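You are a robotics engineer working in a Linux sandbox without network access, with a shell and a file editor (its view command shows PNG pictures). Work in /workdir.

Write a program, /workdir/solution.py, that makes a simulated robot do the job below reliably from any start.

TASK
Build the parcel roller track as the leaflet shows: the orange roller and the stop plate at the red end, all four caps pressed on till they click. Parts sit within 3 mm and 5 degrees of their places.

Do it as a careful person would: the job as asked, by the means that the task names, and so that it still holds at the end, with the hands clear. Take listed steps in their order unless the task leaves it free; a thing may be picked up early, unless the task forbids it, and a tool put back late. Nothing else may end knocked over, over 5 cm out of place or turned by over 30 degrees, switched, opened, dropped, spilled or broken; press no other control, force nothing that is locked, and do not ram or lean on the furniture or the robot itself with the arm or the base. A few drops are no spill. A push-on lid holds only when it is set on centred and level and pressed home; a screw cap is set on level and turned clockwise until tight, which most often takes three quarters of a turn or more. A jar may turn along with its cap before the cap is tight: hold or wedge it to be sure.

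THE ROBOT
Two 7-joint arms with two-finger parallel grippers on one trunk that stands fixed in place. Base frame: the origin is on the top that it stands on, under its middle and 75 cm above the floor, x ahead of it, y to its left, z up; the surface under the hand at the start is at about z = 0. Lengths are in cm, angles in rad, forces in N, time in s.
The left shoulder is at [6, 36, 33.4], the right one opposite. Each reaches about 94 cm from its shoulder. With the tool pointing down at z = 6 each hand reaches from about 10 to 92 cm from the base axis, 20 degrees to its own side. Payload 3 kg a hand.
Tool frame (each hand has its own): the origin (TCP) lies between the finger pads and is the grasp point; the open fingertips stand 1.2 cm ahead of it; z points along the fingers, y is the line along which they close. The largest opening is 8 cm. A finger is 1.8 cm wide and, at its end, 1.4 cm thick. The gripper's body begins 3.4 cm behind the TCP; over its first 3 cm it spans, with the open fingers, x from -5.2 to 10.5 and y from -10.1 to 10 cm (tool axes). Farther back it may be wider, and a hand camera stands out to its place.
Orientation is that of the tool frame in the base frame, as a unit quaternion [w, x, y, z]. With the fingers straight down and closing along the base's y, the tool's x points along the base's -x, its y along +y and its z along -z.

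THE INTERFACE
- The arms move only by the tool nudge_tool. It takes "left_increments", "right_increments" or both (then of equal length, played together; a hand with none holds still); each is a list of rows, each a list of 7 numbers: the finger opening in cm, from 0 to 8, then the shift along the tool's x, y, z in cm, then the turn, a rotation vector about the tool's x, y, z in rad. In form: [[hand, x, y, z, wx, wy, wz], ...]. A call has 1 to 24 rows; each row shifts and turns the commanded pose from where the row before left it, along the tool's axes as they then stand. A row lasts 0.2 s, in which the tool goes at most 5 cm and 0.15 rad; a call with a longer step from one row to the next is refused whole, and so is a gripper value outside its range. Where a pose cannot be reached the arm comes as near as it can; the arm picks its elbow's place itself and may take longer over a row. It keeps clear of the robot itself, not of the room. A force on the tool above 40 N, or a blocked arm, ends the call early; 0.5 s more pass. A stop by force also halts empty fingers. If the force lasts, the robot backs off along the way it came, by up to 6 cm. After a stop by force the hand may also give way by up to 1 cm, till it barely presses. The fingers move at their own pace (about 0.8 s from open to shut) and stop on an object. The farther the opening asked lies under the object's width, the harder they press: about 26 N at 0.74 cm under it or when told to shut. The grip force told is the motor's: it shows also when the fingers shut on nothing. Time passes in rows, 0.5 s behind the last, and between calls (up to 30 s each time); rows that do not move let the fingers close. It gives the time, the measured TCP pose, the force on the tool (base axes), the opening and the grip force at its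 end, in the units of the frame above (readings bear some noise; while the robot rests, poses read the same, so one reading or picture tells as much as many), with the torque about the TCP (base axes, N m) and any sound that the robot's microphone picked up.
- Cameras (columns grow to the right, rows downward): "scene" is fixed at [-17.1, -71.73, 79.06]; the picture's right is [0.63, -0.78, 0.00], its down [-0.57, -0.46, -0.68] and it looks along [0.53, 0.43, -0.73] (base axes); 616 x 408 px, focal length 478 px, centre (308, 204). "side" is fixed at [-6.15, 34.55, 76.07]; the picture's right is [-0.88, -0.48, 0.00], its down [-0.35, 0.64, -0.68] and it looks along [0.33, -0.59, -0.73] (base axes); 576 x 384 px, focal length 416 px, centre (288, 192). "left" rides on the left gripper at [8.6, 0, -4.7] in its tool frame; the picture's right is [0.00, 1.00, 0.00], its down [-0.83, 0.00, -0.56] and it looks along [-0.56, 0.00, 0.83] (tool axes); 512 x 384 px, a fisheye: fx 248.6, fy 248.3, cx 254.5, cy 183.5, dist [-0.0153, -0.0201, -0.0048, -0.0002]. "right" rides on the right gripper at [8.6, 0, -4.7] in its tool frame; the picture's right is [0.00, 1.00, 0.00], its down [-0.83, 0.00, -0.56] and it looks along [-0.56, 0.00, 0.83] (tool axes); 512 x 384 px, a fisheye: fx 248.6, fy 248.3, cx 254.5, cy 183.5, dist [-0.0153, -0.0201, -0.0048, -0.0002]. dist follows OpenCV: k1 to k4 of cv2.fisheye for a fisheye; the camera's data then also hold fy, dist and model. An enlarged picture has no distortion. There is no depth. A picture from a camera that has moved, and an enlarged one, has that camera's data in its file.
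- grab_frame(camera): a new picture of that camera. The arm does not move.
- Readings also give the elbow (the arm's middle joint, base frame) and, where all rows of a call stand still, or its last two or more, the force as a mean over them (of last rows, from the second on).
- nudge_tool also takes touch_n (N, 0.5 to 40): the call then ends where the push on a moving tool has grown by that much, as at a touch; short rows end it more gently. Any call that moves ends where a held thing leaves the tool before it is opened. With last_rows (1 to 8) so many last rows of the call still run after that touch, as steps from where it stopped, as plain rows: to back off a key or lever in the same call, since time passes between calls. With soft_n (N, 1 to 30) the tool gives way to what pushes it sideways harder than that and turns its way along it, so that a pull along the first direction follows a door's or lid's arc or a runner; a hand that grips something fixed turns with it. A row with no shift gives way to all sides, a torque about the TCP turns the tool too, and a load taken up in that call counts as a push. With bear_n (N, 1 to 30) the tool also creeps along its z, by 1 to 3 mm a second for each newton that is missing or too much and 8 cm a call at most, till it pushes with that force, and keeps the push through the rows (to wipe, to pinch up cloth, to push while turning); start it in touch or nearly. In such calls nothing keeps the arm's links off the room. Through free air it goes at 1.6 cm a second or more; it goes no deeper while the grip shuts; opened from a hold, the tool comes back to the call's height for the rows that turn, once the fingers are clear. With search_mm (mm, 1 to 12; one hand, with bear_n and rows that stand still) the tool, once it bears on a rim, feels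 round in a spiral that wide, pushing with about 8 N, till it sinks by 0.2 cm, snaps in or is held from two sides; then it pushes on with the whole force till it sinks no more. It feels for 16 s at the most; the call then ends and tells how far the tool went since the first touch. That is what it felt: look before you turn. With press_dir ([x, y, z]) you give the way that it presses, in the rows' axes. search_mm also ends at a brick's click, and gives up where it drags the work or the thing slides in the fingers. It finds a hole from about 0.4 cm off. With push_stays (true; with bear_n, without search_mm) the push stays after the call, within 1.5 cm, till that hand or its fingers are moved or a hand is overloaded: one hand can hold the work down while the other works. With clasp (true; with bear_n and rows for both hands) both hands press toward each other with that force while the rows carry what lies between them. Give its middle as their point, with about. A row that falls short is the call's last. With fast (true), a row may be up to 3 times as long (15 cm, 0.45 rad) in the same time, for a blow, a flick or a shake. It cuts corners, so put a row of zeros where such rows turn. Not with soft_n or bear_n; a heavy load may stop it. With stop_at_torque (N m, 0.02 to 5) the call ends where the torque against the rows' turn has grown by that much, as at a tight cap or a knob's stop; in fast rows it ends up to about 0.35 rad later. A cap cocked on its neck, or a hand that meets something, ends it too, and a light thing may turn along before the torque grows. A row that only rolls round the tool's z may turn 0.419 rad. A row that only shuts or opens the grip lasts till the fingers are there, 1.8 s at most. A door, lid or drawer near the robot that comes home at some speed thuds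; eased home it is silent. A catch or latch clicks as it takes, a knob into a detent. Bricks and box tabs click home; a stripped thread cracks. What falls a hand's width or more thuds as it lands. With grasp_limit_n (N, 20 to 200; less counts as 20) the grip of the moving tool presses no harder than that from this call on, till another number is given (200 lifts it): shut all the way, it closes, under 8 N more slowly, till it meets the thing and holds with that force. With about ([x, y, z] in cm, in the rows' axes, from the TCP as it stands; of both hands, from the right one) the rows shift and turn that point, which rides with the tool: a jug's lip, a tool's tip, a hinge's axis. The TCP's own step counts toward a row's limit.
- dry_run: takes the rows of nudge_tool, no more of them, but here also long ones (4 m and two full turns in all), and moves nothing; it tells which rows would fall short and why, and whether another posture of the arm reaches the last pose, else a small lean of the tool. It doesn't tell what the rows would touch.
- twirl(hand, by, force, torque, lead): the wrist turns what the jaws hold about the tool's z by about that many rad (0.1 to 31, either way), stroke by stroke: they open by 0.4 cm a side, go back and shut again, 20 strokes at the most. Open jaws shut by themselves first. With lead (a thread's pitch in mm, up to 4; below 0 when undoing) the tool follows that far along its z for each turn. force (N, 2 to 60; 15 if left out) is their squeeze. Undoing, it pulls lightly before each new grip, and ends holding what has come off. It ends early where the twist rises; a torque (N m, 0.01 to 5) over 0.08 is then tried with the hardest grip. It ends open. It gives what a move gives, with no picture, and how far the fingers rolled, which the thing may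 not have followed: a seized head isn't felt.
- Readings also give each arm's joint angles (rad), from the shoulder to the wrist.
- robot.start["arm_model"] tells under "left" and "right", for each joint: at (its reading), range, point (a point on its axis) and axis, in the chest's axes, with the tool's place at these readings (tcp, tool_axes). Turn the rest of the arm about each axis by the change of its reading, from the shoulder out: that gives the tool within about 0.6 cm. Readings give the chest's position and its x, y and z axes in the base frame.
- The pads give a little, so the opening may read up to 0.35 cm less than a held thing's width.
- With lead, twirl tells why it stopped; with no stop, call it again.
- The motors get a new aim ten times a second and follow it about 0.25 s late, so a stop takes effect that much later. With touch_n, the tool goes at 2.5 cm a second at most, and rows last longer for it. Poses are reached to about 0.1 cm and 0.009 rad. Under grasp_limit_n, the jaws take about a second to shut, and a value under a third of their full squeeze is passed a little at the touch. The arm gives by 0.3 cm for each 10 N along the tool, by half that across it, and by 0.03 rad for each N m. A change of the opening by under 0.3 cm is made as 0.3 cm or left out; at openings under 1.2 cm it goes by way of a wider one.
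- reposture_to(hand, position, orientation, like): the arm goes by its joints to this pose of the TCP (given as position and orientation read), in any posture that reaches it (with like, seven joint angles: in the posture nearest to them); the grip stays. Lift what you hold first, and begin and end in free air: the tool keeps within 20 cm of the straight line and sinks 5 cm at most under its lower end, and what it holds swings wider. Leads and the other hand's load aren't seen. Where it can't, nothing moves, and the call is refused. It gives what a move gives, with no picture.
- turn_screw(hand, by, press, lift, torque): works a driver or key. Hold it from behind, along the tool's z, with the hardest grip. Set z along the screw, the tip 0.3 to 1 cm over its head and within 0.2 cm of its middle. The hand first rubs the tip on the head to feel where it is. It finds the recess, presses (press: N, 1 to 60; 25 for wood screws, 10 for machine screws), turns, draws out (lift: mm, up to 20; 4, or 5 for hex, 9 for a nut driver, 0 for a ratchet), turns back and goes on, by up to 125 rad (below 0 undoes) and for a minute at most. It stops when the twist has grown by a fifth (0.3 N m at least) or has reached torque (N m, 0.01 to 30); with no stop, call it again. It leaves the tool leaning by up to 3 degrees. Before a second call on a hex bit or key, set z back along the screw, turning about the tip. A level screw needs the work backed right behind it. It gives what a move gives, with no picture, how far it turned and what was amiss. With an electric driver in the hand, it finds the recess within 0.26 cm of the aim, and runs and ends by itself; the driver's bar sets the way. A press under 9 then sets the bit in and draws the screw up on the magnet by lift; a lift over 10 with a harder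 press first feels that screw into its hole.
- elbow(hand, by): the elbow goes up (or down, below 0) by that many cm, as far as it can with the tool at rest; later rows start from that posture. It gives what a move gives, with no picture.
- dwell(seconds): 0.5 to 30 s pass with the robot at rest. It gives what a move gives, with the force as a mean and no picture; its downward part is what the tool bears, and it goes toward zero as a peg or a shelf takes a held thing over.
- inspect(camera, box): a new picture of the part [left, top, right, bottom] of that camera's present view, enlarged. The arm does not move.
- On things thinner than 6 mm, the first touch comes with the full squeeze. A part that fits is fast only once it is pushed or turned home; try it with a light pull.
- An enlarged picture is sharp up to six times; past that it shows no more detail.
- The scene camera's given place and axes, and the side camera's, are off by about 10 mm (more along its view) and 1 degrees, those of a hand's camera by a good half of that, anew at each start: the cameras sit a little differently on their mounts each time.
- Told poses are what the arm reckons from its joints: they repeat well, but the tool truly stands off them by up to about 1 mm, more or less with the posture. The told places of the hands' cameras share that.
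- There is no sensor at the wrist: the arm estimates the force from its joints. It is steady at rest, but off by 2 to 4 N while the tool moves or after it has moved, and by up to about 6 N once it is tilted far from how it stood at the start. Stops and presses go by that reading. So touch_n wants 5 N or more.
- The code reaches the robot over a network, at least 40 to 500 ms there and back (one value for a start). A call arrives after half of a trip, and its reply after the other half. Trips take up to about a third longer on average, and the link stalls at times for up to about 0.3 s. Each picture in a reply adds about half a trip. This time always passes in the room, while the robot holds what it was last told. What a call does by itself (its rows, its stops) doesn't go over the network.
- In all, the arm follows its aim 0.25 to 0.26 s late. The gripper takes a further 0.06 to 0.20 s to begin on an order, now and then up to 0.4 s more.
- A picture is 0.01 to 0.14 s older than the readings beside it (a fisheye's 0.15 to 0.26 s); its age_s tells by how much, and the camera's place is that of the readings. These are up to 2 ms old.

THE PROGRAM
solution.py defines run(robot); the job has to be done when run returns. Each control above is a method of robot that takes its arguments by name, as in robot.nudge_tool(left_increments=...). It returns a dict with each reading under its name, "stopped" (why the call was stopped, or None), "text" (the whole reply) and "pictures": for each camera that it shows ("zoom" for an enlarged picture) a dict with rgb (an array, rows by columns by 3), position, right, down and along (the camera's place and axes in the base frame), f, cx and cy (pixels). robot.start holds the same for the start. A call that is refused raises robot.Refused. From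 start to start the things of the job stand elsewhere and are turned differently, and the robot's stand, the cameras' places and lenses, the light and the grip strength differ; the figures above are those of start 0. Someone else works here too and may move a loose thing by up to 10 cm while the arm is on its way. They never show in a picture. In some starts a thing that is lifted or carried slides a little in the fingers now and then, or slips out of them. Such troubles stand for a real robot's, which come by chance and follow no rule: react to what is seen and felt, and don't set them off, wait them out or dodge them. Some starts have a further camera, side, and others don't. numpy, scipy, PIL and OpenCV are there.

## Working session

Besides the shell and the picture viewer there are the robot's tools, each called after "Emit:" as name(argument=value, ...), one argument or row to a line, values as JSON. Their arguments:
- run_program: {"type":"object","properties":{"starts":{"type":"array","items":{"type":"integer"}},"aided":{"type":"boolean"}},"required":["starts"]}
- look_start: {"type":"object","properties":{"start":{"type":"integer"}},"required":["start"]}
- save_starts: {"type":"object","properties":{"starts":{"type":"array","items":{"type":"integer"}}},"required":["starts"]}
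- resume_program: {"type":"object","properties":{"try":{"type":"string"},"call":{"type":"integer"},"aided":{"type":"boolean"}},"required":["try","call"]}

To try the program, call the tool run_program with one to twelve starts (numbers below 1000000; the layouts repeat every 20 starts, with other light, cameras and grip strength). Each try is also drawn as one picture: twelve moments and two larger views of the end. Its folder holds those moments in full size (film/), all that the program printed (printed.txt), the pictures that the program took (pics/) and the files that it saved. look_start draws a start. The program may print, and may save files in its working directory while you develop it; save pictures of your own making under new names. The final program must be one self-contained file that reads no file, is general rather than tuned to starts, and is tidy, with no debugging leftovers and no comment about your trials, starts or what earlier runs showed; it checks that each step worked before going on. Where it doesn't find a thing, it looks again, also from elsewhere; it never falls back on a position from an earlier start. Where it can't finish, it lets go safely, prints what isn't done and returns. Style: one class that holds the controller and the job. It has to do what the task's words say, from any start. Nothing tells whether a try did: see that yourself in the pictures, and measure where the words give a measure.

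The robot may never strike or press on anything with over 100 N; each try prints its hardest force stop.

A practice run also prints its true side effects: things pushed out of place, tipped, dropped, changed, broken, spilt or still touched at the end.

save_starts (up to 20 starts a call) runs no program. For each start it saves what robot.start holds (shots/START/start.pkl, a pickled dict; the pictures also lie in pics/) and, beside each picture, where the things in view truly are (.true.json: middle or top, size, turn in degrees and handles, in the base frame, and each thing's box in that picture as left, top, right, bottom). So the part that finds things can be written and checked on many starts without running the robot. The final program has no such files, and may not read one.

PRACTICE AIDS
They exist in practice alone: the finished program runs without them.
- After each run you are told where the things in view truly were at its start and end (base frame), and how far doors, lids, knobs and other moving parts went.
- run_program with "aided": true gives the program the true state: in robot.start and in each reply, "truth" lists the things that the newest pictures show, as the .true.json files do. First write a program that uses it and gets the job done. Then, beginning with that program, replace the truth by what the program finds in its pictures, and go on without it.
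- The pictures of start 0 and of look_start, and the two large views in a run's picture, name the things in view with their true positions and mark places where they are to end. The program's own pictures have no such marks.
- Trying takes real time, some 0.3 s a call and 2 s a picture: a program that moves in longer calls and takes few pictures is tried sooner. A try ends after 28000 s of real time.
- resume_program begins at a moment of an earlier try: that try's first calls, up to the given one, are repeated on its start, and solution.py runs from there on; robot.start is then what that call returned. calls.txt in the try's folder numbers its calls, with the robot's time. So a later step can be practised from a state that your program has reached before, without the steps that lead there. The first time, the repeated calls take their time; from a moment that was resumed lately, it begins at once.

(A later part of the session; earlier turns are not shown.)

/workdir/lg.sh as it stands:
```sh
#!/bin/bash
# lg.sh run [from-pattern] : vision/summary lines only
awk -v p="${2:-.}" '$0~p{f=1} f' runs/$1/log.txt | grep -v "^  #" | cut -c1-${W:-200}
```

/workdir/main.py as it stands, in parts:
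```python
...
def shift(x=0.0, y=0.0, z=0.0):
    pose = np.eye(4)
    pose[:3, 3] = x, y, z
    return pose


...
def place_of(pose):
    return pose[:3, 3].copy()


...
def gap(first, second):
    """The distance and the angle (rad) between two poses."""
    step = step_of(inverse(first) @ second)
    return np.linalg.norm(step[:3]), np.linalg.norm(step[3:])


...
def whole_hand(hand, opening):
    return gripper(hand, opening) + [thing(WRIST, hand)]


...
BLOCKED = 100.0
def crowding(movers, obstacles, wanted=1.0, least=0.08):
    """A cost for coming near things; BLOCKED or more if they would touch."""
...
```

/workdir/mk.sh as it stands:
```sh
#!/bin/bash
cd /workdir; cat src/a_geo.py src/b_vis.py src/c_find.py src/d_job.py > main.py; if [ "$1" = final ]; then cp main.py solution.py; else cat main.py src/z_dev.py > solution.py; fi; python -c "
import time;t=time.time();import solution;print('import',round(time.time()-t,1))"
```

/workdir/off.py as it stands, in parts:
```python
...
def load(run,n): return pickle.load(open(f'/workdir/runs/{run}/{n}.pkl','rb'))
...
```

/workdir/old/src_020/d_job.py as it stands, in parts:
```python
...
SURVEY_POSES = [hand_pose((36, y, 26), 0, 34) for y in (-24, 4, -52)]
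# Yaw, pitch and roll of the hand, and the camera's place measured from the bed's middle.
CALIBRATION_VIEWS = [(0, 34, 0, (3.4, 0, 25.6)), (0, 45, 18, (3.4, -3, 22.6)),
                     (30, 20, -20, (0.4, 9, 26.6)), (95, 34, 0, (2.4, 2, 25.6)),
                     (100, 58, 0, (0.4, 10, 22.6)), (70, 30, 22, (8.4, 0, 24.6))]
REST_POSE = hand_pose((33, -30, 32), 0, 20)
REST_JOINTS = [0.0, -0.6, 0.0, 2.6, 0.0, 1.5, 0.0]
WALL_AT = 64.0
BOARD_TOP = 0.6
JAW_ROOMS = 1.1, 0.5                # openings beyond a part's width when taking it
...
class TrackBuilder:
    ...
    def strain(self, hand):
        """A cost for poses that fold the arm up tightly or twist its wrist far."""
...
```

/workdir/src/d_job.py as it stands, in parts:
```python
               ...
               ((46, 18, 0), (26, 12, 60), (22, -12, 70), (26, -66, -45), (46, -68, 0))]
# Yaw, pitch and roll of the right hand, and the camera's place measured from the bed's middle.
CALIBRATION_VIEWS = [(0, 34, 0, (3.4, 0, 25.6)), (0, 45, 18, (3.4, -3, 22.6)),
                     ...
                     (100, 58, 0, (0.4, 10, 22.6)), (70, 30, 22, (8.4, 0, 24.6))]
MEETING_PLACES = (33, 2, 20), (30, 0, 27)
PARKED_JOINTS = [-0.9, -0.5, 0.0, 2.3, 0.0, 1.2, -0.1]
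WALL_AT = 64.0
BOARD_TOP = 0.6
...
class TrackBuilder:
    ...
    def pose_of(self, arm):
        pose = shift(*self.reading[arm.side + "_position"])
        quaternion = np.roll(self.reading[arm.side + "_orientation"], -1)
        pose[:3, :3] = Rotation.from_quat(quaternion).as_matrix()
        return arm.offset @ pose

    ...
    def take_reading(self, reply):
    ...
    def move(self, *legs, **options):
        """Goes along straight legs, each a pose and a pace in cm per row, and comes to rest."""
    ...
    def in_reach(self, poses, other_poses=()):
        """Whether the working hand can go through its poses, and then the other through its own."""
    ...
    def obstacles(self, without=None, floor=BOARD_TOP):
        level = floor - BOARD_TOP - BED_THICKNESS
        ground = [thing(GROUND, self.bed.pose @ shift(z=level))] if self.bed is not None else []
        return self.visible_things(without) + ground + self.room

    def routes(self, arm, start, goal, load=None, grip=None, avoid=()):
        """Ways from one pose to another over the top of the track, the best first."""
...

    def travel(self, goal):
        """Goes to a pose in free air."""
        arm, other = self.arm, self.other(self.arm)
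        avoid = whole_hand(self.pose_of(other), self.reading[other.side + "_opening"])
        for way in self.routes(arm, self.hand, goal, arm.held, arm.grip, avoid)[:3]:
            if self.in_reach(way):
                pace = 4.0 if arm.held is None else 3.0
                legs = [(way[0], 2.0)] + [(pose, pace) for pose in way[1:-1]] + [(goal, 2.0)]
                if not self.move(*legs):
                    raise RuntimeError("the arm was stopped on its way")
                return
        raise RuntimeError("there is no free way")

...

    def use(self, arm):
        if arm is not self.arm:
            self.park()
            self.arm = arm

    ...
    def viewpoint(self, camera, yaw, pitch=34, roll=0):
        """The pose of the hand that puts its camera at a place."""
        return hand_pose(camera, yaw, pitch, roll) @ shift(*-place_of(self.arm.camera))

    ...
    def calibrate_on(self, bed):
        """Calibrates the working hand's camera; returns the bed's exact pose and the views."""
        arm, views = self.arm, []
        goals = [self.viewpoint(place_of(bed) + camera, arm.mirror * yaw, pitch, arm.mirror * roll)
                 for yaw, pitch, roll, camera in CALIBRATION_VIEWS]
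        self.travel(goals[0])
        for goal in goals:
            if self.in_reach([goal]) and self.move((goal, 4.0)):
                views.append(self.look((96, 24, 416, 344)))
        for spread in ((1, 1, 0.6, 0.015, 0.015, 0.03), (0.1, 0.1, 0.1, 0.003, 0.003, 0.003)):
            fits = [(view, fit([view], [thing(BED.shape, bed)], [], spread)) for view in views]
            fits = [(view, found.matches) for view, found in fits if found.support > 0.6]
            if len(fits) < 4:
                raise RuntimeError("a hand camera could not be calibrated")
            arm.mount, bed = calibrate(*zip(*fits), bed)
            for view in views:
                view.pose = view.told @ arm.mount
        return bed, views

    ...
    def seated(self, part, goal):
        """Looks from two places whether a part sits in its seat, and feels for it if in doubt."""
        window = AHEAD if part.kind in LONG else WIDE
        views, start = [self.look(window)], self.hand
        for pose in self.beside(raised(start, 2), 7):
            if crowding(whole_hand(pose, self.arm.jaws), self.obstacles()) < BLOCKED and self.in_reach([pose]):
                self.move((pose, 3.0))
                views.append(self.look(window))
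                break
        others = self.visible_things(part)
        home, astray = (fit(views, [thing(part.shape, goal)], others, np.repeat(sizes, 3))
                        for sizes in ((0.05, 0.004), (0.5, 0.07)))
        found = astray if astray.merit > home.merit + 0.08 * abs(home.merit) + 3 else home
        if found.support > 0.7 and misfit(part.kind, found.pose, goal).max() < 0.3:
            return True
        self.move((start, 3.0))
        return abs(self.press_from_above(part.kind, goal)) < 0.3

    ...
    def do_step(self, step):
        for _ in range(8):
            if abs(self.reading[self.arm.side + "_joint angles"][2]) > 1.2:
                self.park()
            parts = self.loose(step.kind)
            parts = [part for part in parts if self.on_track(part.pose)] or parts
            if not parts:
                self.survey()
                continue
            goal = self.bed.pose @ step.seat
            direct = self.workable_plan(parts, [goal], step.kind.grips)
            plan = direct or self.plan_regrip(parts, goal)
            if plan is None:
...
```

```bash
cd /workdir && python - <<'E'
s=open('src/d_job.py').read()
a=s.index("# Yaw, pitch and roll of the right hand"); b=s.index("MEETING_PLACES")
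s=s[:a]+'''# Yaw, pitch and roll of the hand, and the camera's place measured from the bed's middle.
CALIBRATION_VIEWS = {
    "right": [(0, 34, 0, (3.4, 0, 25.6)), (0, 45, 18, (3.4, -3, 22.6)),
              (30, 20, -20, (0.4, 9, 26.6)), (95, 34, 0, (2.4, 2, 25.6)),
              (100, 58, 0, (0.4, 10, 22.6)), (70, 30, 22, (8.4, 0, 24.6))],
    "left": [(-90, 6, 0, (2, 13, 25)), (-70, 12, -20, (5, 13, 25)), (-35, 22, -22, (2, 10, 25)),
             (30, 25, -20, (-2, 6, 25)), (0, 45, -18, (4, 5, 23)), (0, 34, 0, (3, 0, 25))]}
'''+s[b:]
s=s.replace('''self.viewpoint(place_of(bed) + camera, arm.mirror * yaw, pitch, arm.mirror * roll)
                 for yaw, pitch, roll, camera in CALIBRATION_VIEWS]''','''self.viewpoint(place_of(bed) + camera, *angles)
                 for *angles, camera in CALIBRATION_VIEWS[arm.side]]''')
open('src/d_job.py','w').write(s)
E
./mk.sh
```

```text
import 0.5
```

Emit:
run_program(
  starts=[1],
  aided=true,
)

```text
start 1: the program ran to its end; ended at 212 s after 159 calls; force stops 0; side effects: none; picture: runs/022_start1/film.png
truly, at the start (base frame, cm): slotted rail middle [29.8, -4.0, 2.0], turned 0.0 degrees; yellow guide bar middle [29.8, 6.4, 1.7], turned 0.0 degrees; slotted rail middle [29.8, 1.2, 2.0], turned 0.0 degrees; yellow guide bar middle [36.4, 11.9, 1.7], turned 1.0 degrees; blue roller middle [22.4, -45.6, 2.1], turned -90.0 degrees; blue roller middle [22.4, -58.6, 2.1], turned -90.0 degrees; blue roller middle [37.2, -45.6, 2.1], turned -90.0 degrees; blue roller middle [37.2, -52.1, 2.1], turned -90.0 degrees; orange brake roller middle [22.4, -52.1, 2.1], turned -90.0 degrees; red stop plate middle [40.3, -13.5, 3.9], turned 0.0 degrees; green ramp middle [39.2, -33.0, 2.2], turned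 0.0 degrees; push cap middle [34.4, -7.0, 1.5], turned -178.0 degrees; push cap middle [36.8, -18.1, 1.5], turned 14.0 degrees; push cap middle [34.8, -32.5, 1.5], turned -90.0 degrees; push cap middle [34.8, -38.0, 1.5], turned -90.0 degrees; track leaflet middle [55.2, -24.0, 13.3], turned -90.0 degrees
truly, at the end (base frame, cm): slotted rail middle [17.7, -24.0, 2.8], turned -90.0 degrees; yellow guide bar middle [29.8, 6.4, 1.7], turned 0.0 degrees; slotted rail middle [29.5, -24.0, 2.8], turned -90.0 degrees; yellow guide bar middle [36.4, 11.9, 1.7], turned 1.0 degrees; blue roller middle [22.4, -45.6, 2.1], turned -90.0 degrees; blue roller middle [22.4, -58.6, 2.1], turned -90.0 degrees; blue roller middle [37.2, -45.6, 2.1], turned -90.0 degrees; blue roller middle [37.2, -52.1, 2.1], turned -90.0 degrees; orange brake roller middle [22.4, -52.1, 2.1], turned -90.0 degrees; red stop plate middle [40.3, -13.5, 3.9], turned 0.0 degrees; green ramp middle [39.2, -33.0, 2.2], turned 0.0 degrees; push cap middle [34.4, -7.0, 1.5], turned -178.0 degrees; push cap middle [36.8, -18.1, 1.5], turned 14.0 degrees; push cap middle [34.8, -32.5, 1.5], turned -90.0 degrees; push cap middle [34.8, -38.0, 1.5], turned -90.0 degrees; track bed middle [23.6, -24.0, 4.1], turned -90.0 degrees
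done 2 /15 !! travel #159 there is no free way 
 Not done: there is no free way ['orange roller', 'blue roller', 'blue
```

```bash
cd /workdir && awk '/survey/{f=1} f' runs/022_start1/log.txt | cut -c1-220
```

```text
survey leaflet [45.81 -24.55 0.13] y-89.7 t0.9; stop plate[40.30 -13.38 3.88] y90.0 t0.4; ramp[39.12 -32.85 2.24] y-90.1 t0.1; guide bar[29.71 6.52 1.76] y-0.1 t0.3; guide bar[36.27 11.96 1.75] y0.6 t0.1; rail[29.71 1.26
  #46 67s R[28.02 -65.88 36.10][-45 15 -0] F[1 -1 -0] op7.99 J[-0.3 -0.5 -0.5 2.4 -0.2 1.5 0.1] 
  #48 73s L[25.51 -15.29 21.10][-84 6 0] F[2 -1 0] op7.99 J[1.0 0.2 0.2 2.1 -0.1 0.9 -0.2] 
  #49 74s L[25.48 -18.79 20.44][-90 6 0] F[-0 2 0] op7.99 J[1.0 0.3 0.2 2.0 -0.1 1.0 -0.2] 
  #51 76s L[25.46 -18.79 20.75][-90 6 0] F[-0 1 0] op7.99 J[1.0 0.3 0.2 2.0 -0.1 0.9 -0.2] 
  #55 79s L[29.52 -18.41 20.29][-70 12 -20] F[-2 0 2] op7.99 J[0.9 0.4 0.2 1.8 0.2 1.2 -0.2] 
  #59 83s L[29.57 -18.95 19.07][-35 22 -22] F[0 0 2] op7.99 J[0.9 0.4 0.2 1.9 0.5 1.1 0.2] 
  #63 88s L[27.39 -16.38 18.73][30 25 -20] F[1 -1 0] op7.99 J[1.0 0.2 0.2 2.3 1.0 0.4 0.8] 
  #67 91s L[30.33 -20.45 15.13][-0 45 -18] F[0 3 1] op7.99 J[0.8 0.6 0.2 1.8 0.8 1.1 0.6] 
  #71 94s L[30.89 -23.88 17.61][0 34 0] F[0 1 1] op7.99 J[1.0 0.7 0.1 1.5 0.5 1.3 0.8] 
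calibrate_on 0.87/367 0.82/335 0.87/364 0.92/396 0.95/420 0.95/416[23.72 -23.88 1.38] y-89.9 t0.0 mount[-0.052 -0.212 0.773 -0.006 -0.003 0.004] 
  #74 dry left hand would fall short: row 11, 12, 13, 14 (row 11: the arm would meet the other arm; short by 1.7 cm and 0.105 rad; no clear posture reaches the last pose from here; it does with the tool turned by [-0.262
  #76 dry left hand would fall short: row 12, 13, 14 (row 12: the arm would meet the other arm; short by 6.8 cm and 0.401 rad; another posture of the arm reaches the last pose)
  #78 dry left hand would fall short: row 11, 12, 13, 14 (row 11: the arm would meet the other arm; short by 3.2 cm and 0.192 rad; no clear posture reaches the last pose from here; it does with the tool turned by [0.0, 0
  #80 dry left hand would fall short: row 11, 12, 13, 14 (row 11: the arm would meet the other arm; short by 2.7 cm and 0.157 rad; no clear posture reaches the last pose from here; it does with the tool turned by [-0.262
  #82 dry left hand would fall short: row 12, 13, 14 (row 12: the arm would meet the other arm; short by 4.2 cm and 0.192 rad; no clear posture reaches the last pose from here; it does with the tool turned by [-0.262, 0.
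  #84 dry left hand would fall short: row 12, 13, 14 (row 12: the arm would meet the other arm; short by 5.3 cm and 0.227 rad; no clear posture reaches the last pose from here; it does with the tool turned by [-0.262, 0.
  #87 108s L[28.21 62.16 35.32][43 16 -0] F[0 -1 0] op7.99 J[0.1 -0.7 -0.8 2.4 -0.4 1.5 0.3] 
  #88 110s L[28.12 66.02 36.13][45 15 0] F[-0 -0 1] op7.99 J[0.1 -0.6 -0.8 2.3 -0.4 1.5 0.2] 
workable_plan right rail[29.75 -3.89 2.06] y0.0 t0.0 cost 4.3 take[26.37 -3.89 3.15][180 36 -0] put[17.68 -20.50 3.88][90 36 0] hold[3.38 0.00 1.09][0 36 0] (3.0s)
  #91 117s R[30.88 -21.33 17.94][116 30 -1] F[0 0 -2] op2.48 J[0.7 -0.4 0.1 3.0 -0.6 0.9 -0.8] 
  #92 120s R[26.42 -3.91 9.15][180 36 0] F[1 1 0] op2.48 J[0.7 0.1 0.4 2.7 -1.6 0.6 -0.6] 
  #95 123s R[26.35 -3.87 6.64][180 36 0] F[1 1 -2] op2.48 J[0.7 0.2 0.4 2.7 -1.7 0.6 -0.5] 
  #96 125s R[26.43 -3.88 3.13][-180 36 0] F[1 2 -0] op2.48 J[0.8 0.3 0.3 2.6 -1.8 0.6 -0.4] 
  #97 127s R[26.42 -3.90 3.13][-180 36 0] F[1 2 -0] op1.39 J[0.8 0.3 0.3 2.6 -1.8 0.6 -0.4] 
  #98 129s R[26.43 -3.90 5.64][-180 35 0] F[2 1 -5] op1.39 J[0.8 0.2 0.3 2.7 -1.7 0.6 -0.4] 
pick True 1.00/270  T[29.8, -3.9, 4.5] y0.0 t0 
  #100 134s R[19.83 -20.46 11.35][90 36 -0] F[-1 1 -3] op1.39 J[0.8 -0.2 0.3 3.0 -0.3 0.9 -0.3] 
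locate_held 0.98/221 0.98/221 0.96/344 rail[19.76 -23.73 10.33] y90.1 t0.3 slid[0.10 0.08 0.09][-0.0 0.2 0.0] T[19.8, -23.9, 10.2] y-90.0 t0 
locate_track 0.94/413 0.94/413 0.91/631 [23.56 -23.89 1.36] y-90.0 t0.1 
  #105 138s R[17.77 -20.71 10.45][90 36 -0] F[-1 1 -3] op1.39 J[0.8 -0.2 0.3 3.0 -0.3 0.9 -0.2] 
  #106 140s R[17.77 -20.56 10.36][90 36 -0] F[-2 1 -4] op1.39 J[0.8 -0.2 0.3 3.0 -0.3 0.9 -0.2] 
  #107 141s R[17.77 -20.59 10.49][90 35 0] F[-2 2 -4] op1.39 J[0.8 -0.2 0.3 3.0 -0.2 0.9 -0.3] 
  #108 142s R[17.75 -20.62 10.44][90 36 -0] F[-3 2 -4] op1.39 J[0.8 -0.2 0.3 3.0 -0.3 0.9 -0.2] 
  #109 143s R[17.70 -20.63 10.44][90 36 0] F[-1 1 -4] op1.39 J[0.8 -0.2 0.3 3.0 -0.2 0.9 -0.2] 
  #110 146s R[17.71 -20.63 8.97][90 36 0] F[3 0 -2] op1.39 J[0.8 -0.1 0.3 3.0 -0.3 0.9 -0.2] 
locate_held 0.98/221 0.98/221 0.99/355 rail[17.65 -23.90 7.93] y90.0 t0.2 slid[0.10 0.06 0.07][-0.0 0.4 0.0] T[17.7, -24.0, 7.9] y-90.0 t0 
  #115 153s R[17.72 -20.65 3.95][90 36 0] F[-1 1 -3] op1.39 J[0.7 0.1 0.3 2.9 -0.5 0.7 -0.0] stopped in row 18 (right hand): TOUCH
thread True h[0.22 0.08] 
  #116 154s R[17.72 -20.64 3.95][90 36 0] F[-1 2 0] op2.90 J[0.7 0.1 0.3 2.9 -0.5 0.7 -0.0] 
  #117 156s R[17.69 -20.62 8.96][90 36 0] F[-2 1 -2] op2.90 J[0.8 -0.1 0.3 3.0 -0.3 0.9 -0.2] 
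  #121 160s R[24.76 -20.65 10.94][90 36 0] F[-2 1 -1] op2.90 J[0.7 -0.1 0.3 2.9 -0.4 0.9 -0.3] 
seated True 0.99/486 0.99/486 rail[17.71 -23.89 2.77] y90.0 t0.1 T[17.7, -24.0, 2.8] y-90.0 t0 
workable_plan right rail[29.71 1.26 2.12] y-0.0 t0.1 cost 1.1 take[31.06 1.26 2.98][180 29 -0] put[29.38 -25.23 3.64][90 29 0] hold[-1.35 0.00 0.86][0 29 0] (1.5s)
  #126 168s R[31.08 1.25 8.97][180 29 -0] F[1 2 0] op2.48 J[0.7 0.2 0.3 2.5 -1.4 0.5 -0.8] 
  #129 171s R[31.05 1.35 6.39][-180 29 -0] F[1 2 1] op2.48 J[0.7 0.3 0.3 2.5 -1.5 0.5 -0.7] 
  #130 174s R[31.14 1.30 2.98][180 29 0] F[1 2 -0] op2.48 J[0.7 0.4 0.3 2.5 -1.6 0.5 -0.6] 
  #131 175s R[31.14 1.29 2.98][180 29 0] F[1 2 -1] op1.39 J[0.7 0.4 0.3 2.5 -1.6 0.5 -0.6] 
  #132 177s R[31.13 1.29 5.44][180 29 0] F[1 2 -6] op1.39 J[0.7 0.3 0.3 2.5 -1.5 0.5 -0.7] 
pick True 1.00/223  T[29.8, 1.3, 4.5] y0.0 t0 
  #134 183s R[27.21 -25.26 11.17][90 29 -0] F[-1 2 -3] op1.39 J[0.5 -0.2 0.2 3.0 -0.5 0.8 -0.5] 
locate_held 0.99/173 0.99/173 0.97/264 rail[27.14 -23.81 10.30] y90.3 t0.1 slid[0.09 0.07 -0.00][-0.0 -0.1 0.0] T[27.2, -23.9, 10.2] y-90.0 t1 
locate_track 0.95/411 0.95/411 0.94/498 [23.48 -23.91 1.30] y-90.0 t0.0 
  #139 187s R[29.49 -25.36 10.24][90 29 -0] F[-3 1 -3] op1.39 J[0.4 -0.1 0.2 3.0 -0.6 0.7 -0.4] 
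  #140 188s R[29.45 -25.35 10.21][90 29 0] F[-1 0 -3] op1.39 J[0.4 -0.1 0.2 2.9 -0.6 0.7 -0.4] 
  #141 189s R[29.44 -25.36 10.23][90 29 -0] F[-0 0 -3] op1.39 J[0.4 -0.1 0.2 2.9 -0.6 0.7 -0.4] 
  #142 190s R[29.47 -25.34 10.23][90 29 -0] F[-2 0 -4] op1.39 J[0.4 -0.1 0.2 2.9 -0.6 0.7 -0.4] 
  #143 194s R[29.49 -25.30 8.66][90 29 0] F[-2 1 -2] op1.39 J[0.4 -0.1 0.2 2.9 -0.7 0.7 -0.4] 
locate_held 0.99/176 0.99/176 0.97/264 rail[29.37 -23.88 7.78] y90.1 t0.1 slid[0.06 0.11 -0.02][-0.0 0.1 -0.1] T[29.5, -24.0, 7.7] y-90.0 t1 
  #148 200s R[29.47 -25.30 3.78][90 28 -0] F[-2 0 -4] op1.39 J[0.4 0.2 0.1 2.9 -0.9 0.6 -0.2] stopped in row 18 (right hand): TOUCH
thread True h[0.11 0.33] 
  #149 202s R[29.47 -25.29 3.78][90 28 -0] F[-2 0 -1] op2.90 J[0.4 0.2 0.1 2.9 -0.9 0.6 -0.2] 
  #150 204s R[29.43 -25.32 8.75][90 28 -0] F[-1 1 -2] op2.90 J[0.4 -0.1 0.2 2.9 -0.7 0.7 -0.4] 
  #154 209s R[22.51 -25.27 10.78][90 28 -0] F[-1 0 -2] op2.90 J[-0.1 -1.3 1.7 3.0 1.1 1.3 -1.5] 
seated True 0.98/399 0.98/399 rail[29.33 -23.91 2.69] y90.0 t0.0 T[29.5, -24.0, 2.8] y-90.0 t0 
  #157 dry right hand would fall short: row 2 (row 2: the arm would meet the robot's body; short by 6.4 cm and 0.244 rad; another posture of the arm reaches the last pose)
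  #158 dry right hand would fall short: row 2, 3 (row 2: the arm would meet the robot's body; short by 3.0 cm and 0.14 rad; another posture of the arm reaches the last pose)
  #159 dry right hand would fall short: row 2, 3, 4, 5, 6 (row 2: joint 2, 4 at its end (1 is at the shoulder); short by 9.1 cm and 0.436 rad; another posture of the arm reaches the last pose)
!! travel #159 there is no free way 
Not done: there is no free way ['orange roller', 'blue roller', 'blue roller', 'blue roller', 'blue roller', 'ramp', 'stop plate', 'guide bar', 'guide bar', 'cap', 'cap', 'cap', 'cap']
cpu 19 real 247
```

```bash
cd /workdir && sed -n 150,160p runs/022_start1/calls.txt | cut -c1-150; cat > solution.py <<'E'
import numpy as np
def show(t,r): print(t,np.round(r['right_position'],1),np.round(r['right_joint angles'],2),np.round(r['right_elbow'],0),r.get('stopped'),r['text'].splitlines()[0][:150])
def run(robot):
    show('s',robot.start)
    show('e',robot.elbow(hand='right',by=30))
    # tool y is along base -x at yaw 90
    show('m',robot.nudge_tool(right_increments=[[2.9,0,-2,-1,0,0,0]]*5+[[2.9,0,0,0,0,0,0]]))
    show('e',robot.elbow(hand='right',by=30))
    show('e',robot.elbow(hand='right',by=30))
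E
```

```text
150 203.6 s nudge_tool
151 204.8 s dwell
152 205.1 s inspect
153 205.4 s dry_run
154 209.3 s nudge_tool
155 210.5 s dwell
156 210.7 s inspect
157 211.2 s dry_run
158 211.4 s dry_run
159 211.6 s dry_run
```

Emit:
resume_program(
  try="022_start1",
  call=156,
)

```text
start 1: the program ran to its end; ended at 218 s after 4 calls; force stops 0; side effects: none; picture: runs/023_start1/film.png
truly, at the start (base frame, cm): slotted rail middle [29.8, -4.0, 2.0], turned 0.0 degrees; yellow guide bar middle [29.8, 6.4, 1.7], turned 0.0 degrees; slotted rail middle [29.8, 1.2, 2.0], turned 0.0 degrees; yellow guide bar middle [36.4, 11.9, 1.7], turned 1.0 degrees; blue roller middle [22.4, -45.6, 2.1], turned -90.0 degrees; blue roller middle [22.4, -58.6, 2.1], turned -90.0 degrees; blue roller middle [37.2, -45.6, 2.1], turned -90.0 degrees; blue roller middle [37.2, -52.1, 2.1], turned -90.0 degrees; orange brake roller middle [22.4, -52.1, 2.1], turned -90.0 degrees; red stop plate middle [40.3, -13.5, 3.9], turned 0.0 degrees; green ramp middle [39.2, -33.0, 2.2], turned 0.0 degrees; push cap middle [34.4, -7.0, 1.5], turned -178.0 degrees; push cap middle [36.8, -18.1, 1.5], turned 14.0 degrees; push cap middle [34.8, -32.5, 1.5], turned -90.0 degrees; push cap middle [34.8, -38.0, 1.5], turned -90.0 degrees; track leaflet middle [55.2, -24.0, 13.3], turned -90.0 degrees
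truly, at the end (base frame, cm): slotted rail middle [17.7, -24.0, 2.8], turned -90.0 degrees; yellow guide bar middle [29.8, 6.4, 1.7], turned 0.0 degrees; slotted rail middle [29.5, -24.0, 2.8], turned -90.0 degrees; yellow guide bar middle [36.4, 11.9, 1.7], turned 1.0 degrees; blue roller middle [22.4, -45.6, 2.1], turned -90.0 degrees; blue roller middle [22.4, -58.6, 2.1], turned -90.0 degrees; blue roller middle [37.2, -45.6, 2.1], turned -90.0 degrees; blue roller middle [37.2, -52.1, 2.1], turned -90.0 degrees; orange brake roller middle [22.4, -52.1, 2.1], turned -90.0 degrees; red stop plate middle [40.3, -13.5, 3.9], turned 0.0 degrees; green ramp middle [39.2, -33.0, 2.2], turned 0.0 degrees; push cap middle [34.4, -7.0, 1.5], turned -178.0 degrees; push cap middle [36.8, -18.1, 1.5], turned 14.0 degrees; push cap middle [34.8, -32.5, 1.5], turned -90.0 degrees; push cap middle [34.8, -38.0, 1.5], turned -90.0 degrees; track board middle [29.8, -24.0, 1.3], turned -90.0 degrees
s [ 22.5 -25.3  10.8] [-0.15 -1.27  1.68  3.03  1.13  1.28 -1.45] [-23. -23.  42.] None 0.95 times; it has an f, cx and cy of its own
e [ 22.5 -25.3  10.8] [-0.15 -1.27  1.68  3.03  1.13  1.28 -1.45] [-23. -23.  42.] None clock: 211.9
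m [ 30.5 -23.4  14.3] [-0.52 -1.28  1.58  2.84  0.98  1.23 -1.62] [-16. -14.  42.] None clock: 213.6
e [ 30.5 -23.5  14.3] [ 0.22 -0.29  0.48  2.92 -0.34  0.83 -0.63] [  3. -33.  66.] None clock: 216.3
e [ 30.5 -23.4  14.3] [ 0.21 -0.29  0.49  2.92 -0.34  0.83 -0.63] [  3. -33.  66.] None clock: 217.4
```

```bash
cd /workdir && python - <<'E'
s=open('src/d_job.py').read()
s=s.replace("PARKED_JOINTS = [-0.9, -0.5, 0.0, 2.3, 0.0, 1.2, -0.1]\n","")
a=s.index('    def travel(self, goal):'); b=s.index('    def use(self, arm):')
s=s[:a]+'''    def free_for(self, pose):
        """Whether the empty working hand can go to a pose nearby, with room and at ease."""
        return (strain(self.arm, pose) < 2.5 + strain(self.arm, self.hand) / 2
                and crowding(whole_hand(pose, self.arm.jaws), self.obstacles(self.held)) < BLOCKED
                and self.in_reach([pose]))

    def raise_elbow(self):
        """An elbow swings aside where the arm folds tightly; this brings it back up."""
        side = self.arm.side
        if abs(self.reading[side + "_joint angles"][2]) > 1.1:
            for away in ((9, 0, 5), (5, 0, 5), (0, 0, 8)):
                if self.free_for(shift(*away) @ self.hand):
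                    self.move((shift(*away) @ self.hand, 2.0))
                    break
            self.take_reading(self.robot.elbow(hand=side, by=30))

    def travel(self, goal):
        """Goes to a pose in free air."""
        arm, other = self.arm, self.other(self.arm)
        avoid = whole_hand(self.pose_of(other), self.reading[other.side + "_opening"])
        for _ in range(2):
            for way in self.routes(arm, self.hand, goal, arm.held, arm.grip, avoid)[:3]:
                if self.in_reach(way):
                    pace = 4.0 if arm.held is None else 3.0
                    legs = [(way[0], 2.0)] + [(pose, pace) for pose in way[1:-1]] + [(goal, 2.0)]
                    if not self.move(*legs):
                        raise RuntimeError("the arm was stopped on its way")
                    return
            self.raise_elbow()
        raise RuntimeError("there is no free way")

    def park(self):
        if gap(self.hand, self.arm.park)[0] > 1:
            self.travel(self.arm.park)
        self.raise_elbow()

'''+s[b:]
s=s.replace('''            if crowding(whole_hand(pose, self.arm.jaws), self.obstacles()) < BLOCKED and self.in_reach([pose]):
''','''            if self.free_for(pose):
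''')
s=s.replace('''            if abs(self.reading[self.arm.side + "_joint angles"][2]) > 1.2:
                self.park()
''','''            self.raise_elbow()
''')
open('src/d_job.py','w').write(s)
E
./mk.sh
```

```text
import 0.7
```

Emit:
run_program(
  starts=[1],
  aided=true,
)

```text
start 1: the program ran to its end; ended at 554 s after 403 calls; force stops 0; side effects: none; picture: runs/024_start1/film.png
truly, at the start (base frame, cm): slotted rail middle [29.8, -4.0, 2.0], turned 0.0 degrees; yellow guide bar middle [29.8, 6.4, 1.7], turned 0.0 degrees; slotted rail middle [29.8, 1.2, 2.0], turned 0.0 degrees; yellow guide bar middle [36.4, 11.9, 1.7], turned 1.0 degrees; blue roller middle [22.4, -45.6, 2.1], turned -90.0 degrees; blue roller middle [22.4, -58.6, 2.1], turned -90.0 degrees; blue roller middle [37.2, -45.6, 2.1], turned -90.0 degrees; blue roller middle [37.2, -52.1, 2.1], turned -90.0 degrees; orange brake roller middle [22.4, -52.1, 2.1], turned -90.0 degrees; red stop plate middle [40.3, -13.5, 3.9], turned 0.0 degrees; green ramp middle [39.2, -33.0, 2.2], turned 0.0 degrees; push cap middle [34.4, -7.0, 1.5], turned -178.0 degrees; push cap middle [36.8, -18.1, 1.5], turned 14.0 degrees; push cap middle [34.8, -32.5, 1.5], turned -90.0 degrees; push cap middle [34.8, -38.0, 1.5], turned -90.0 degrees; track leaflet middle [55.2, -24.0, 13.3], turned -90.0 degrees
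truly, at the end (base frame, cm): slotted rail middle [17.8, -24.0, 2.8], turned -90.0 degrees; yellow guide bar middle [27.8, 9.6, 1.7], turned 0.0 degrees; slotted rail middle [29.5, -24.0, 2.8], turned -90.0 degrees; yellow guide bar middle [36.4, 11.9, 1.7], turned 1.0 degrees; blue roller middle [23.6, -15.4, 3.3], turned -90.0 degrees; blue roller middle [23.7, -28.4, 3.3], turned -90.0 degrees; blue roller middle [23.6, -19.8, 3.3], turned -90.0 degrees; blue roller middle [23.6, -24.1, 3.3], turned -90.0 degrees; orange brake roller middle [23.7, -32.7, 3.3], turned -90.0 degrees; red stop plate middle [23.7, -35.6, 4.5], turned -90.0 degrees; green ramp middle [23.7, -11.3, 3.0], turned -90.0 degrees; push cap middle [34.4, -7.0, 1.5], turned -178.0 degrees; push cap middle [36.8, -18.1, 1.5], turned 14.0 degrees; push cap middle [34.8, -32.5, 1.5], turned -90.0 degrees; push cap middle [34.8, -38.0, 1.5], turned -90.0 degrees; track board middle [29.8, -24.0, 1.3], turned -90.0 degrees
truly, parts that move: right drawer of the table slides from 0 (shut) to 310 (open) mm: 0 at the start, 0 to 0 on the way, 0 at the end
done 9 /15 !! pick #389 the hand met something on its way down 1.00/225
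 !! do_step #403 no way to take the part 
 Not done: no way to take the part ['guide bar', 'guide bar', 'cap', 'c
```

```bash
cd /workdir && W=190 ./lg.sh 024_start1 "survey" | grep -v "^locate_track" | cut -c1-190 | tail -42; tail -24 runs/024_start1/log.txt | cut -c1-420
```

```text
locate_held 0.98/124 0.98/126 0.97/226 blue roller[23.64 -23.69 6.51] y-0.6 t0.2 slid[0.01 0.13 -0.09][-0.0 0.0 -0.4] T[23.7, -23.8, 6.5] y-90.0 t90 
locate_held 0.92/86 0.92/90 0.93/179 blue roller[23.55 -23.83 3.34] y-0.0 t0.2 slid[0.00 0.12 -0.08][0.0 -0.1 -0.3] T[23.6, -24.0, 3.3] y-90.0 t90 
slot_in True h[0.03 0.06] 
seated True 0.95/339 0.95/345 blue roller[23.57 -23.89 3.30] y-0.0 t0.1 T[23.6, -24.0, 3.3] y-90.0 t90 
workable_plan right blue roller[37.11 -45.45 2.11] y-0.1 t0.2 cost 2.9 take[37.24 -45.45 2.73][-0 28 -0] put[23.67 -19.57 3.91][-0 28 -0] hold[0.14 0.00 0.61][0 28 0] (1.6s)
pick True 0.97/196  T[37.2, -45.6, 4.6] y-90.0 t90 
locate_held 0.97/135 0.98/137 0.96/234 blue roller[23.41 -19.46 6.61] y-0.0 t0.8 slid[-0.09 0.16 -0.09][-0.0 0.6 -0.2] T[23.5, -19.6, 6.6] y-90.0 t89 
locate_held 0.93/109 0.95/109 0.93/194 blue roller[23.57 -19.56 3.35] y-0.4 t0.2 slid[-0.03 0.14 -0.05][-0.0 0.5 0.0] T[23.6, -19.7, 3.3] y-90.0 t90 
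slot_in True h[0.01 0.04] 
seated True 0.93/335 0.93/323 blue roller[23.55 -19.56 3.32] y-0.0 t0.1 T[23.6, -19.7, 3.3] y-90.0 t90 
workable_plan right blue roller[22.31 -45.44 2.08] y-0.2 t0.1 cost 3.6 take[21.48 -45.44 2.93][-0 35 0] put[22.70 -15.27 4.14][-0 35 -0] hold[-0.83 0.00 0.85][0 35 0] 
pick True 0.95/194  T[22.4, -45.6, 4.6] y-90.0 t90 
locate_held 0.97/115 0.95/104 0.97/214 blue roller[23.41 -15.08 6.66] y-0.0 t0.1 slid[0.01 0.15 -0.13][-0.0 -0.2 -0.2] T[23.5, -15.2, 6.6] y-90.0 t90 
locate_held 0.94/104 0.93/94 0.81/137 blue roller[23.42 -15.23 3.36] y-0.0 t0.3 slid[-0.16 0.16 -0.13][0.0 -0.5 -0.2] T[23.6, -15.4, 3.3] y-90.0 t90 
slot_in True h[0.01 0.08] 
seated True 0.94/302 0.95/294 blue roller[23.56 -15.26 3.31] y-0.1 t0.1 T[23.6, -15.4, 3.3] y-90.0 t90 
workable_plan NONE 
workable_plan right ramp[39.11 -32.86 2.25] y-90.1 t0.1 cost 4.4 take[39.09 -29.36 2.92][90 -0 -6] put[26.28 1.29 2.60][-180 -0 0] hold[-3.50 -0.00 0.45][180 -0 0] 
pick True 0.99/231  T[39.3, -33.0, 4.6] y0.0 t0 
locate_held 0.93/173 0.93/173 0.85/230 ramp[29.76 1.44 5.77] y0.0 t6.3 slid[0.02 -0.00 -0.30][-6.2 -0.2 -0.3] T[29.8, 1.4, 5.7] y90.0 t6 
workable_plan right ramp[29.78 1.29 2.15] y0.0 t0.0 cost 5.1 take[28.38 1.29 2.60][-180 -0 0] put[24.93 -11.17 5.79][-0 0 -0] hold[-1.40 -0.00 0.45][180 -0 0] (1.7s)
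pick True 0.80/199  T[29.8, 1.4, 4.6] y89.0 t0 
locate_held 0.85/184 0.85/184 0.83/327 ramp[23.34 -11.04 7.19] y179.9 t0.4 slid[0.17 -0.16 0.07][-0.1 -0.1 -0.5] T[23.4, -11.2, 7.1] y-90.0 t0 
locate_held 0.85/170 0.86/172 0.85/305 ramp[23.68 -11.13 5.49] y179.8 t0.3 slid[0.14 -0.13 0.10][-0.1 -0.2 -0.5] T[23.7, -11.3, 5.4] y-90.0 t0 
slot_in True h[2.54 2.50] 
seated True 0.93/380 0.93/380 ramp[23.57 -11.17 2.97] y179.9 t0.1 T[23.7, -11.3, 3.0] y-90.0 t0 
workable_plan right stop plate[40.29 -13.39 3.90] y90.0 t0.5 cost 2.8 take[40.25 -11.22 6.45][87 33 -5] put[25.69 -35.47 7.06][-0 33 -0] hold[2.16 0.00 2.55][0 33 0] (2.1s)
pick True 1.00/117  T[40.6, -13.5, 6.5] y0.0 t5 
locate_held 0.84/97 0.84/93 0.69/90 stop plate[23.31 -35.30 8.55] y-0.2 t0.2 slid[-0.11 0.19 0.03][-0.0 0.2 0.1] T[23.3, -35.5, 8.6] y-90.0 t0 
locate_held 0.90/74 0.95/95 0.68/71 stop plate[23.88 -35.46 4.40] y0.7 t5.9 slid[0.10 0.18 -0.07][0.2 5.7 0.9] T[23.7, -35.6, 4.5] y-90.0 t0 
slot_in True h[0.36 -0.65] 
seated True 0.92/251 0.92/250 stop plate[23.60 -35.43 4.55] y0.1 t0.1 T[23.7, -35.6, 4.5] y-90.0 t0 
workable_plan right guide bar[36.27 12.00 1.72] y0.6 t0.1 cost 4.5 take[33.79 11.98 2.56][-179 36 -0] put[17.68 -21.39 6.15][90 36 0] hold[2.48 0.00 0.84][0 36 0] (1.5s)
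!! pick #389 the hand met something on its way down 1.00/225
guide bar: the hand met something on its way down
survey leaflet [45.53 -23.89 0.39] y-90.0 t0.0; guide bar[27.72 9.64 1.74] y0.3 t0.1; guide bar[36.34 11.87 1.86] y0.7 t0.5; cap[34.70 -37.91 1.51] y127.1 t0.0; cap[34.69 -32.40 1.51] y0.1 t
workable_plan NONE 
workable_plan NONE 
workable_plan NONE 
!! do_step #403 no way to take the part 
Not done: no way to take the part ['guide bar', 'guide bar', 'cap', 'cap', 'cap', 'cap']
cpu 49 real 713
  #371 507s R[25.88 -35.68 11.92][-0 33 0] F[-1 -1 -0] op2.11 J[0.1 -0.2 -0.1 3.0 -0.0 1.0 0.0] 
  #375 511s R[25.90 -28.63 13.91][-0 33 0] F[-2 -3 -1] op2.11 J[0.2 -0.3 0.0 2.9 0.2 1.1 0.1] 
seated True 0.92/251 0.92/250 stop plate[23.60 -35.43 4.55] y0.1 t0.1 T[23.7, -35.6, 4.5] y-90.0 t0 
  #379 518s R[28.15 -66.01 36.00][-45 15 -0] F[1 -1 1] op2.11 J[-0.4 -0.4 -0.4 2.4 -0.2 1.4 0.0] 
  #380 dry left hand would fall short: row 12, 13, 14 (row 12: the arm would meet the other arm; short by 7.6 cm and 0.314 rad; no clear posture reaches the last pose from here; it does with the tool turned by [-0.192, 0.175, 0.07] rad about the base axes)
workable_plan right guide bar[36.27 12.00 1.72] y0.6 t0.1 cost 4.5 take[33.79 11.98 2.56][-179 36 -0] put[17.68 -21.39 6.15][90 36 0] hold[2.48 0.00 0.84][0 36 0] (1.5s)
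  #384 525s R[32.18 -9.80 18.21][117 30 -0] F[-1 0 -1] op2.51 J[0.6 -0.1 0.4 2.6 -0.5 0.9 -0.7] 
  #385 528s R[33.79 12.20 8.90][-180 36 -0] F[2 2 -2] op2.51 J[0.7 0.5 0.4 2.2 -1.4 0.7 -0.8] 
  #388 531s R[33.93 12.08 6.02][-179 36 0] F[1 2 -1] op2.51 J[0.8 0.5 0.4 2.2 -1.5 0.7 -0.8] 
  #389 533s R[33.92 12.12 4.31][-180 36 -0] F[-0 1 -0] op2.51 J[0.8 0.6 0.4 2.2 -1.5 0.7 -0.8] stopped in row 5 (right hand): TOUCH
!! pick #389 the hand met something on its way down 1.00/225
guide bar: the hand met something on its way down
  #390 535s R[33.87 12.08 8.27][-180 36 -0] F[1 2 -3] op2.51 J[0.7 0.5 0.4 2.2 -1.4 0.7 -0.8] 
  #392 540s R[35.56 5.75 22.83][38 34 -0] F[-2 -0 -1] op2.51 J[0.6 0.4 0.3 1.8 0.0 1.5 0.3] 
  #393 543s R[35.95 4.00 26.03][-0 34 -0] F[-1 -0 -0] op2.51 J[0.5 0.2 0.2 2.0 0.4 1.4 0.6] 
  #397 548s R[36.01 -24.01 25.81][0 34 0] F[-3 -2 1] op2.51 J[0.3 -0.2 0.0 2.5 0.2 1.4 0.2] 
  #401 552s R[36.00 -52.00 26.07][0 34 -0] F[-2 -1 1] op2.51 J[-0.0 -0.2 -0.3 2.4 -0.3 1.5 -0.2] 
survey leaflet [45.53 -23.89 0.39] y-90.0 t0.0; guide bar[27.72 9.64 1.74] y0.3 t0.1; guide bar[36.34 11.87 1.86] y0.7 t0.5; cap[34.70 -37.91 1.51] y127.1 t0.0; cap[34.69 -32.40 1.51] y0.1 t0.0; cap[36.71 -18.03 1.55] y-0.2 t0.0; cap[34.32 -6.92 1.58] y63.5 t0.0 (2.1s)
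workable_plan NONE 
workable_plan NONE 
workable_plan NONE 
!! do_step #403 no way to take the part 
Not done: no way to take the part ['guide bar', 'guide bar', 'cap', 'cap', 'cap', 'cap']
cpu 49 real 713
```

View /workdir/runs/024_start1/film.png

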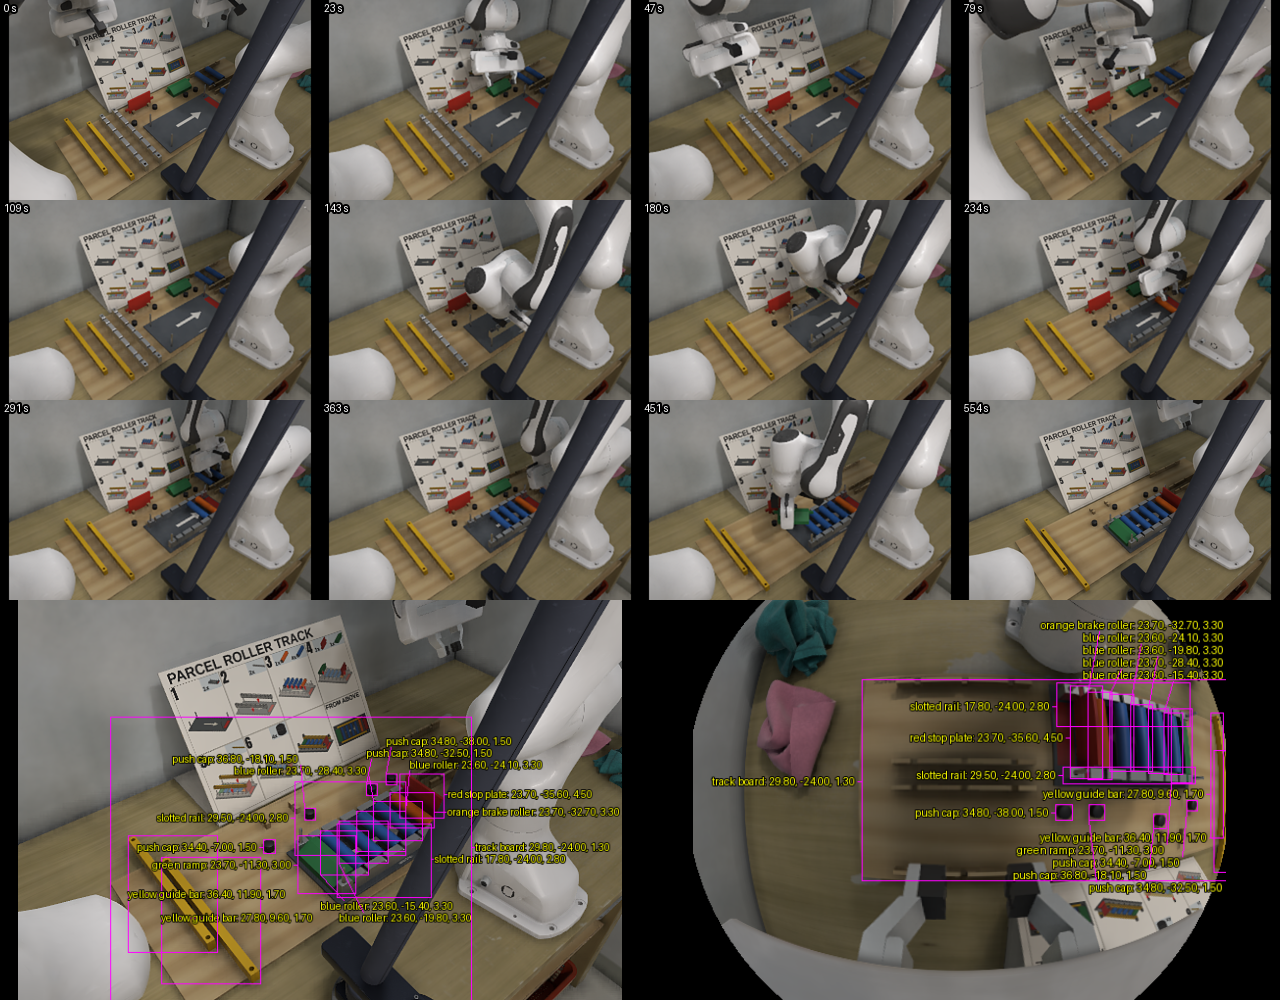

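```bash
cd /workdir && python - <<'E'
import json,glob
for k in range(20):
    T={}
    for f in glob.glob(f'shots/{k}/pics/*.true.json'):
        d=json.load(open(f)); d=d['things'] if isinstance(d,dict) else d
        for t in d:
            c=t.get('middle') or t.get('centre') or t.get('top')
            if c: T[(t['name'],tuple(c))]=t
    if k==0:
        for (n,c),t in T.items():
            if not any(w in n for w in('roller','cap','rail','bar')): print(n,c,{a:b for a,b in t.items() if a in('size','turn','yaw')})
    print(k,' '.join('%s(%.0f,%.0f)'%(n.split()[-1][:4],c[0],c[1]) for (n,c) in sorted(T) if any(w in n for w in('cap','rail','bar','ramp','stop'))))
E
```

```text
red stop plate (40.3, -13.5, 3.9) {'size': [0.6, 12.8, 6.2], 'yaw': 0.0}
green ramp (39.2, -33.0, 2.2) {'size': [4.2, 12.8, 3.1], 'yaw': 0.0}
track leaflet (55.2, -24.0, 13.3) {'size': [42.0, 19.3, 26.5], 'yaw': -90.0}
0 ramp(39,-33) cap(34,-36) cap(35,-32) cap(35,-10) cap(37,-21) plat(40,-14) rail(30,-4) rail(30,1) bar(30,6) bar(30,12)
1 ramp(39,-33) cap(34,-7) cap(35,-38) cap(35,-32) cap(37,-18) plat(40,-14) rail(30,-4) rail(30,1) bar(30,6) bar(36,12)
2 ramp(39,-33) cap(34,-30) cap(35,-38) cap(37,-9) cap(37,-16) plat(40,-14) rail(30,-4) rail(30,1) bar(30,6) bar(30,12)
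3 ramp(39,-33) cap(34,-41) cap(34,-8) cap(35,-32) cap(35,-16) plat(40,-14) rail(30,-4) rail(30,1) bar(30,6) bar(38,13)
4 ramp(39,-33) cap(35,-38) cap(35,-32) cap(37,-18) cap(37,-12) plat(40,-14) rail(25,-5) rail(30,1) bar(30,6) bar(30,12)
5 ramp(39,-33) cap(35,-38) cap(35,-32) cap(35,-8) cap(36,-22) plat(40,-14) rail(30,-4) rail(30,1) bar(30,6) bar(40,13)
6 ramp(39,-33) cap(35,-38) cap(35,-32) cap(35,-10) cap(36,-16) plat(40,-14) rail(30,-4) rail(38,1) bar(29,16) bar(34,7)
7 ramp(42,-28) cap(35,-38) cap(35,-32) cap(36,-19) cap(38,-10) plat(40,-14) rail(30,-4) rail(30,1) bar(30,6) bar(30,12)
8 ramp(39,-33) cap(34,-27) cap(35,-38) cap(36,-20) cap(37,-8) plat(40,-14) rail(30,-4) rail(30,1) bar(30,6) bar(30,12)
9 ramp(39,-33) cap(35,-38) cap(35,-32) cap(36,-15) cap(36,-20) plat(40,-14) rail(30,-4) rail(30,1) bar(30,6) bar(30,12)
10 ramp(39,-33) cap(35,-38) cap(35,-32) cap(35,-16) cap(35,-12) plat(40,-14) rail(30,-4) rail(30,1) bar(30,6) bar(30,12)
11 ramp(39,-33) cap(35,-38) cap(35,-32) cap(35,-16) cap(37,-11) plat(40,-14) rail(30,-4) rail(30,1) bar(30,6) bar(35,15)
12 ramp(39,-33) cap(35,-38) cap(35,-32) cap(35,-18) cap(36,-12) plat(40,-14) rail(30,-4) rail(30,1) bar(30,6) bar(30,12)
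13 ramp(39,-33) cap(34,-34) cap(34,-17) cap(35,-38) cap(35,-10) plat(40,-14) rail(30,-4) rail(30,1) bar(30,14) bar(30,6)
14 ramp(39,-33) cap(34,-30) cap(35,-38) cap(35,-16) cap(35,-10) plat(40,-14) rail(30,-4) rail(30,1) bar(30,6) bar(39,15)
15 ramp(39,-33) cap(34,-33) cap(34,-9) cap(35,-38) cap(35,-16) plat(40,-14) rail(27,-3) rail(30,1) bar(30,6) bar(33,10)
16 ramp(39,-33) cap(34,-12) cap(34,-18) cap(35,-38) cap(35,-32) plat(40,-14) rail(30,-4) rail(30,1) bar(30,6) bar(32,15)
17 ramp(39,-33) cap(34,-38) cap(35,-32) cap(35,-10) cap(37,-16) plat(40,-14) rail(30,-4) rail(30,1) bar(30,6) bar(32,14)
18 ramp(39,-33) cap(34,-40) cap(35,-32) cap(35,-16) cap(35,-10) plat(40,-14) rail(30,-4) rail(30,1) bar(30,12) bar(32,7)
19 ramp(39,-33) cap(34,-39) cap(34,-30) cap(36,-21) cap(37,-13) plat(40,-14) rail(30,-4) rail(30,1) bar(30,6) bar(30,12)
```

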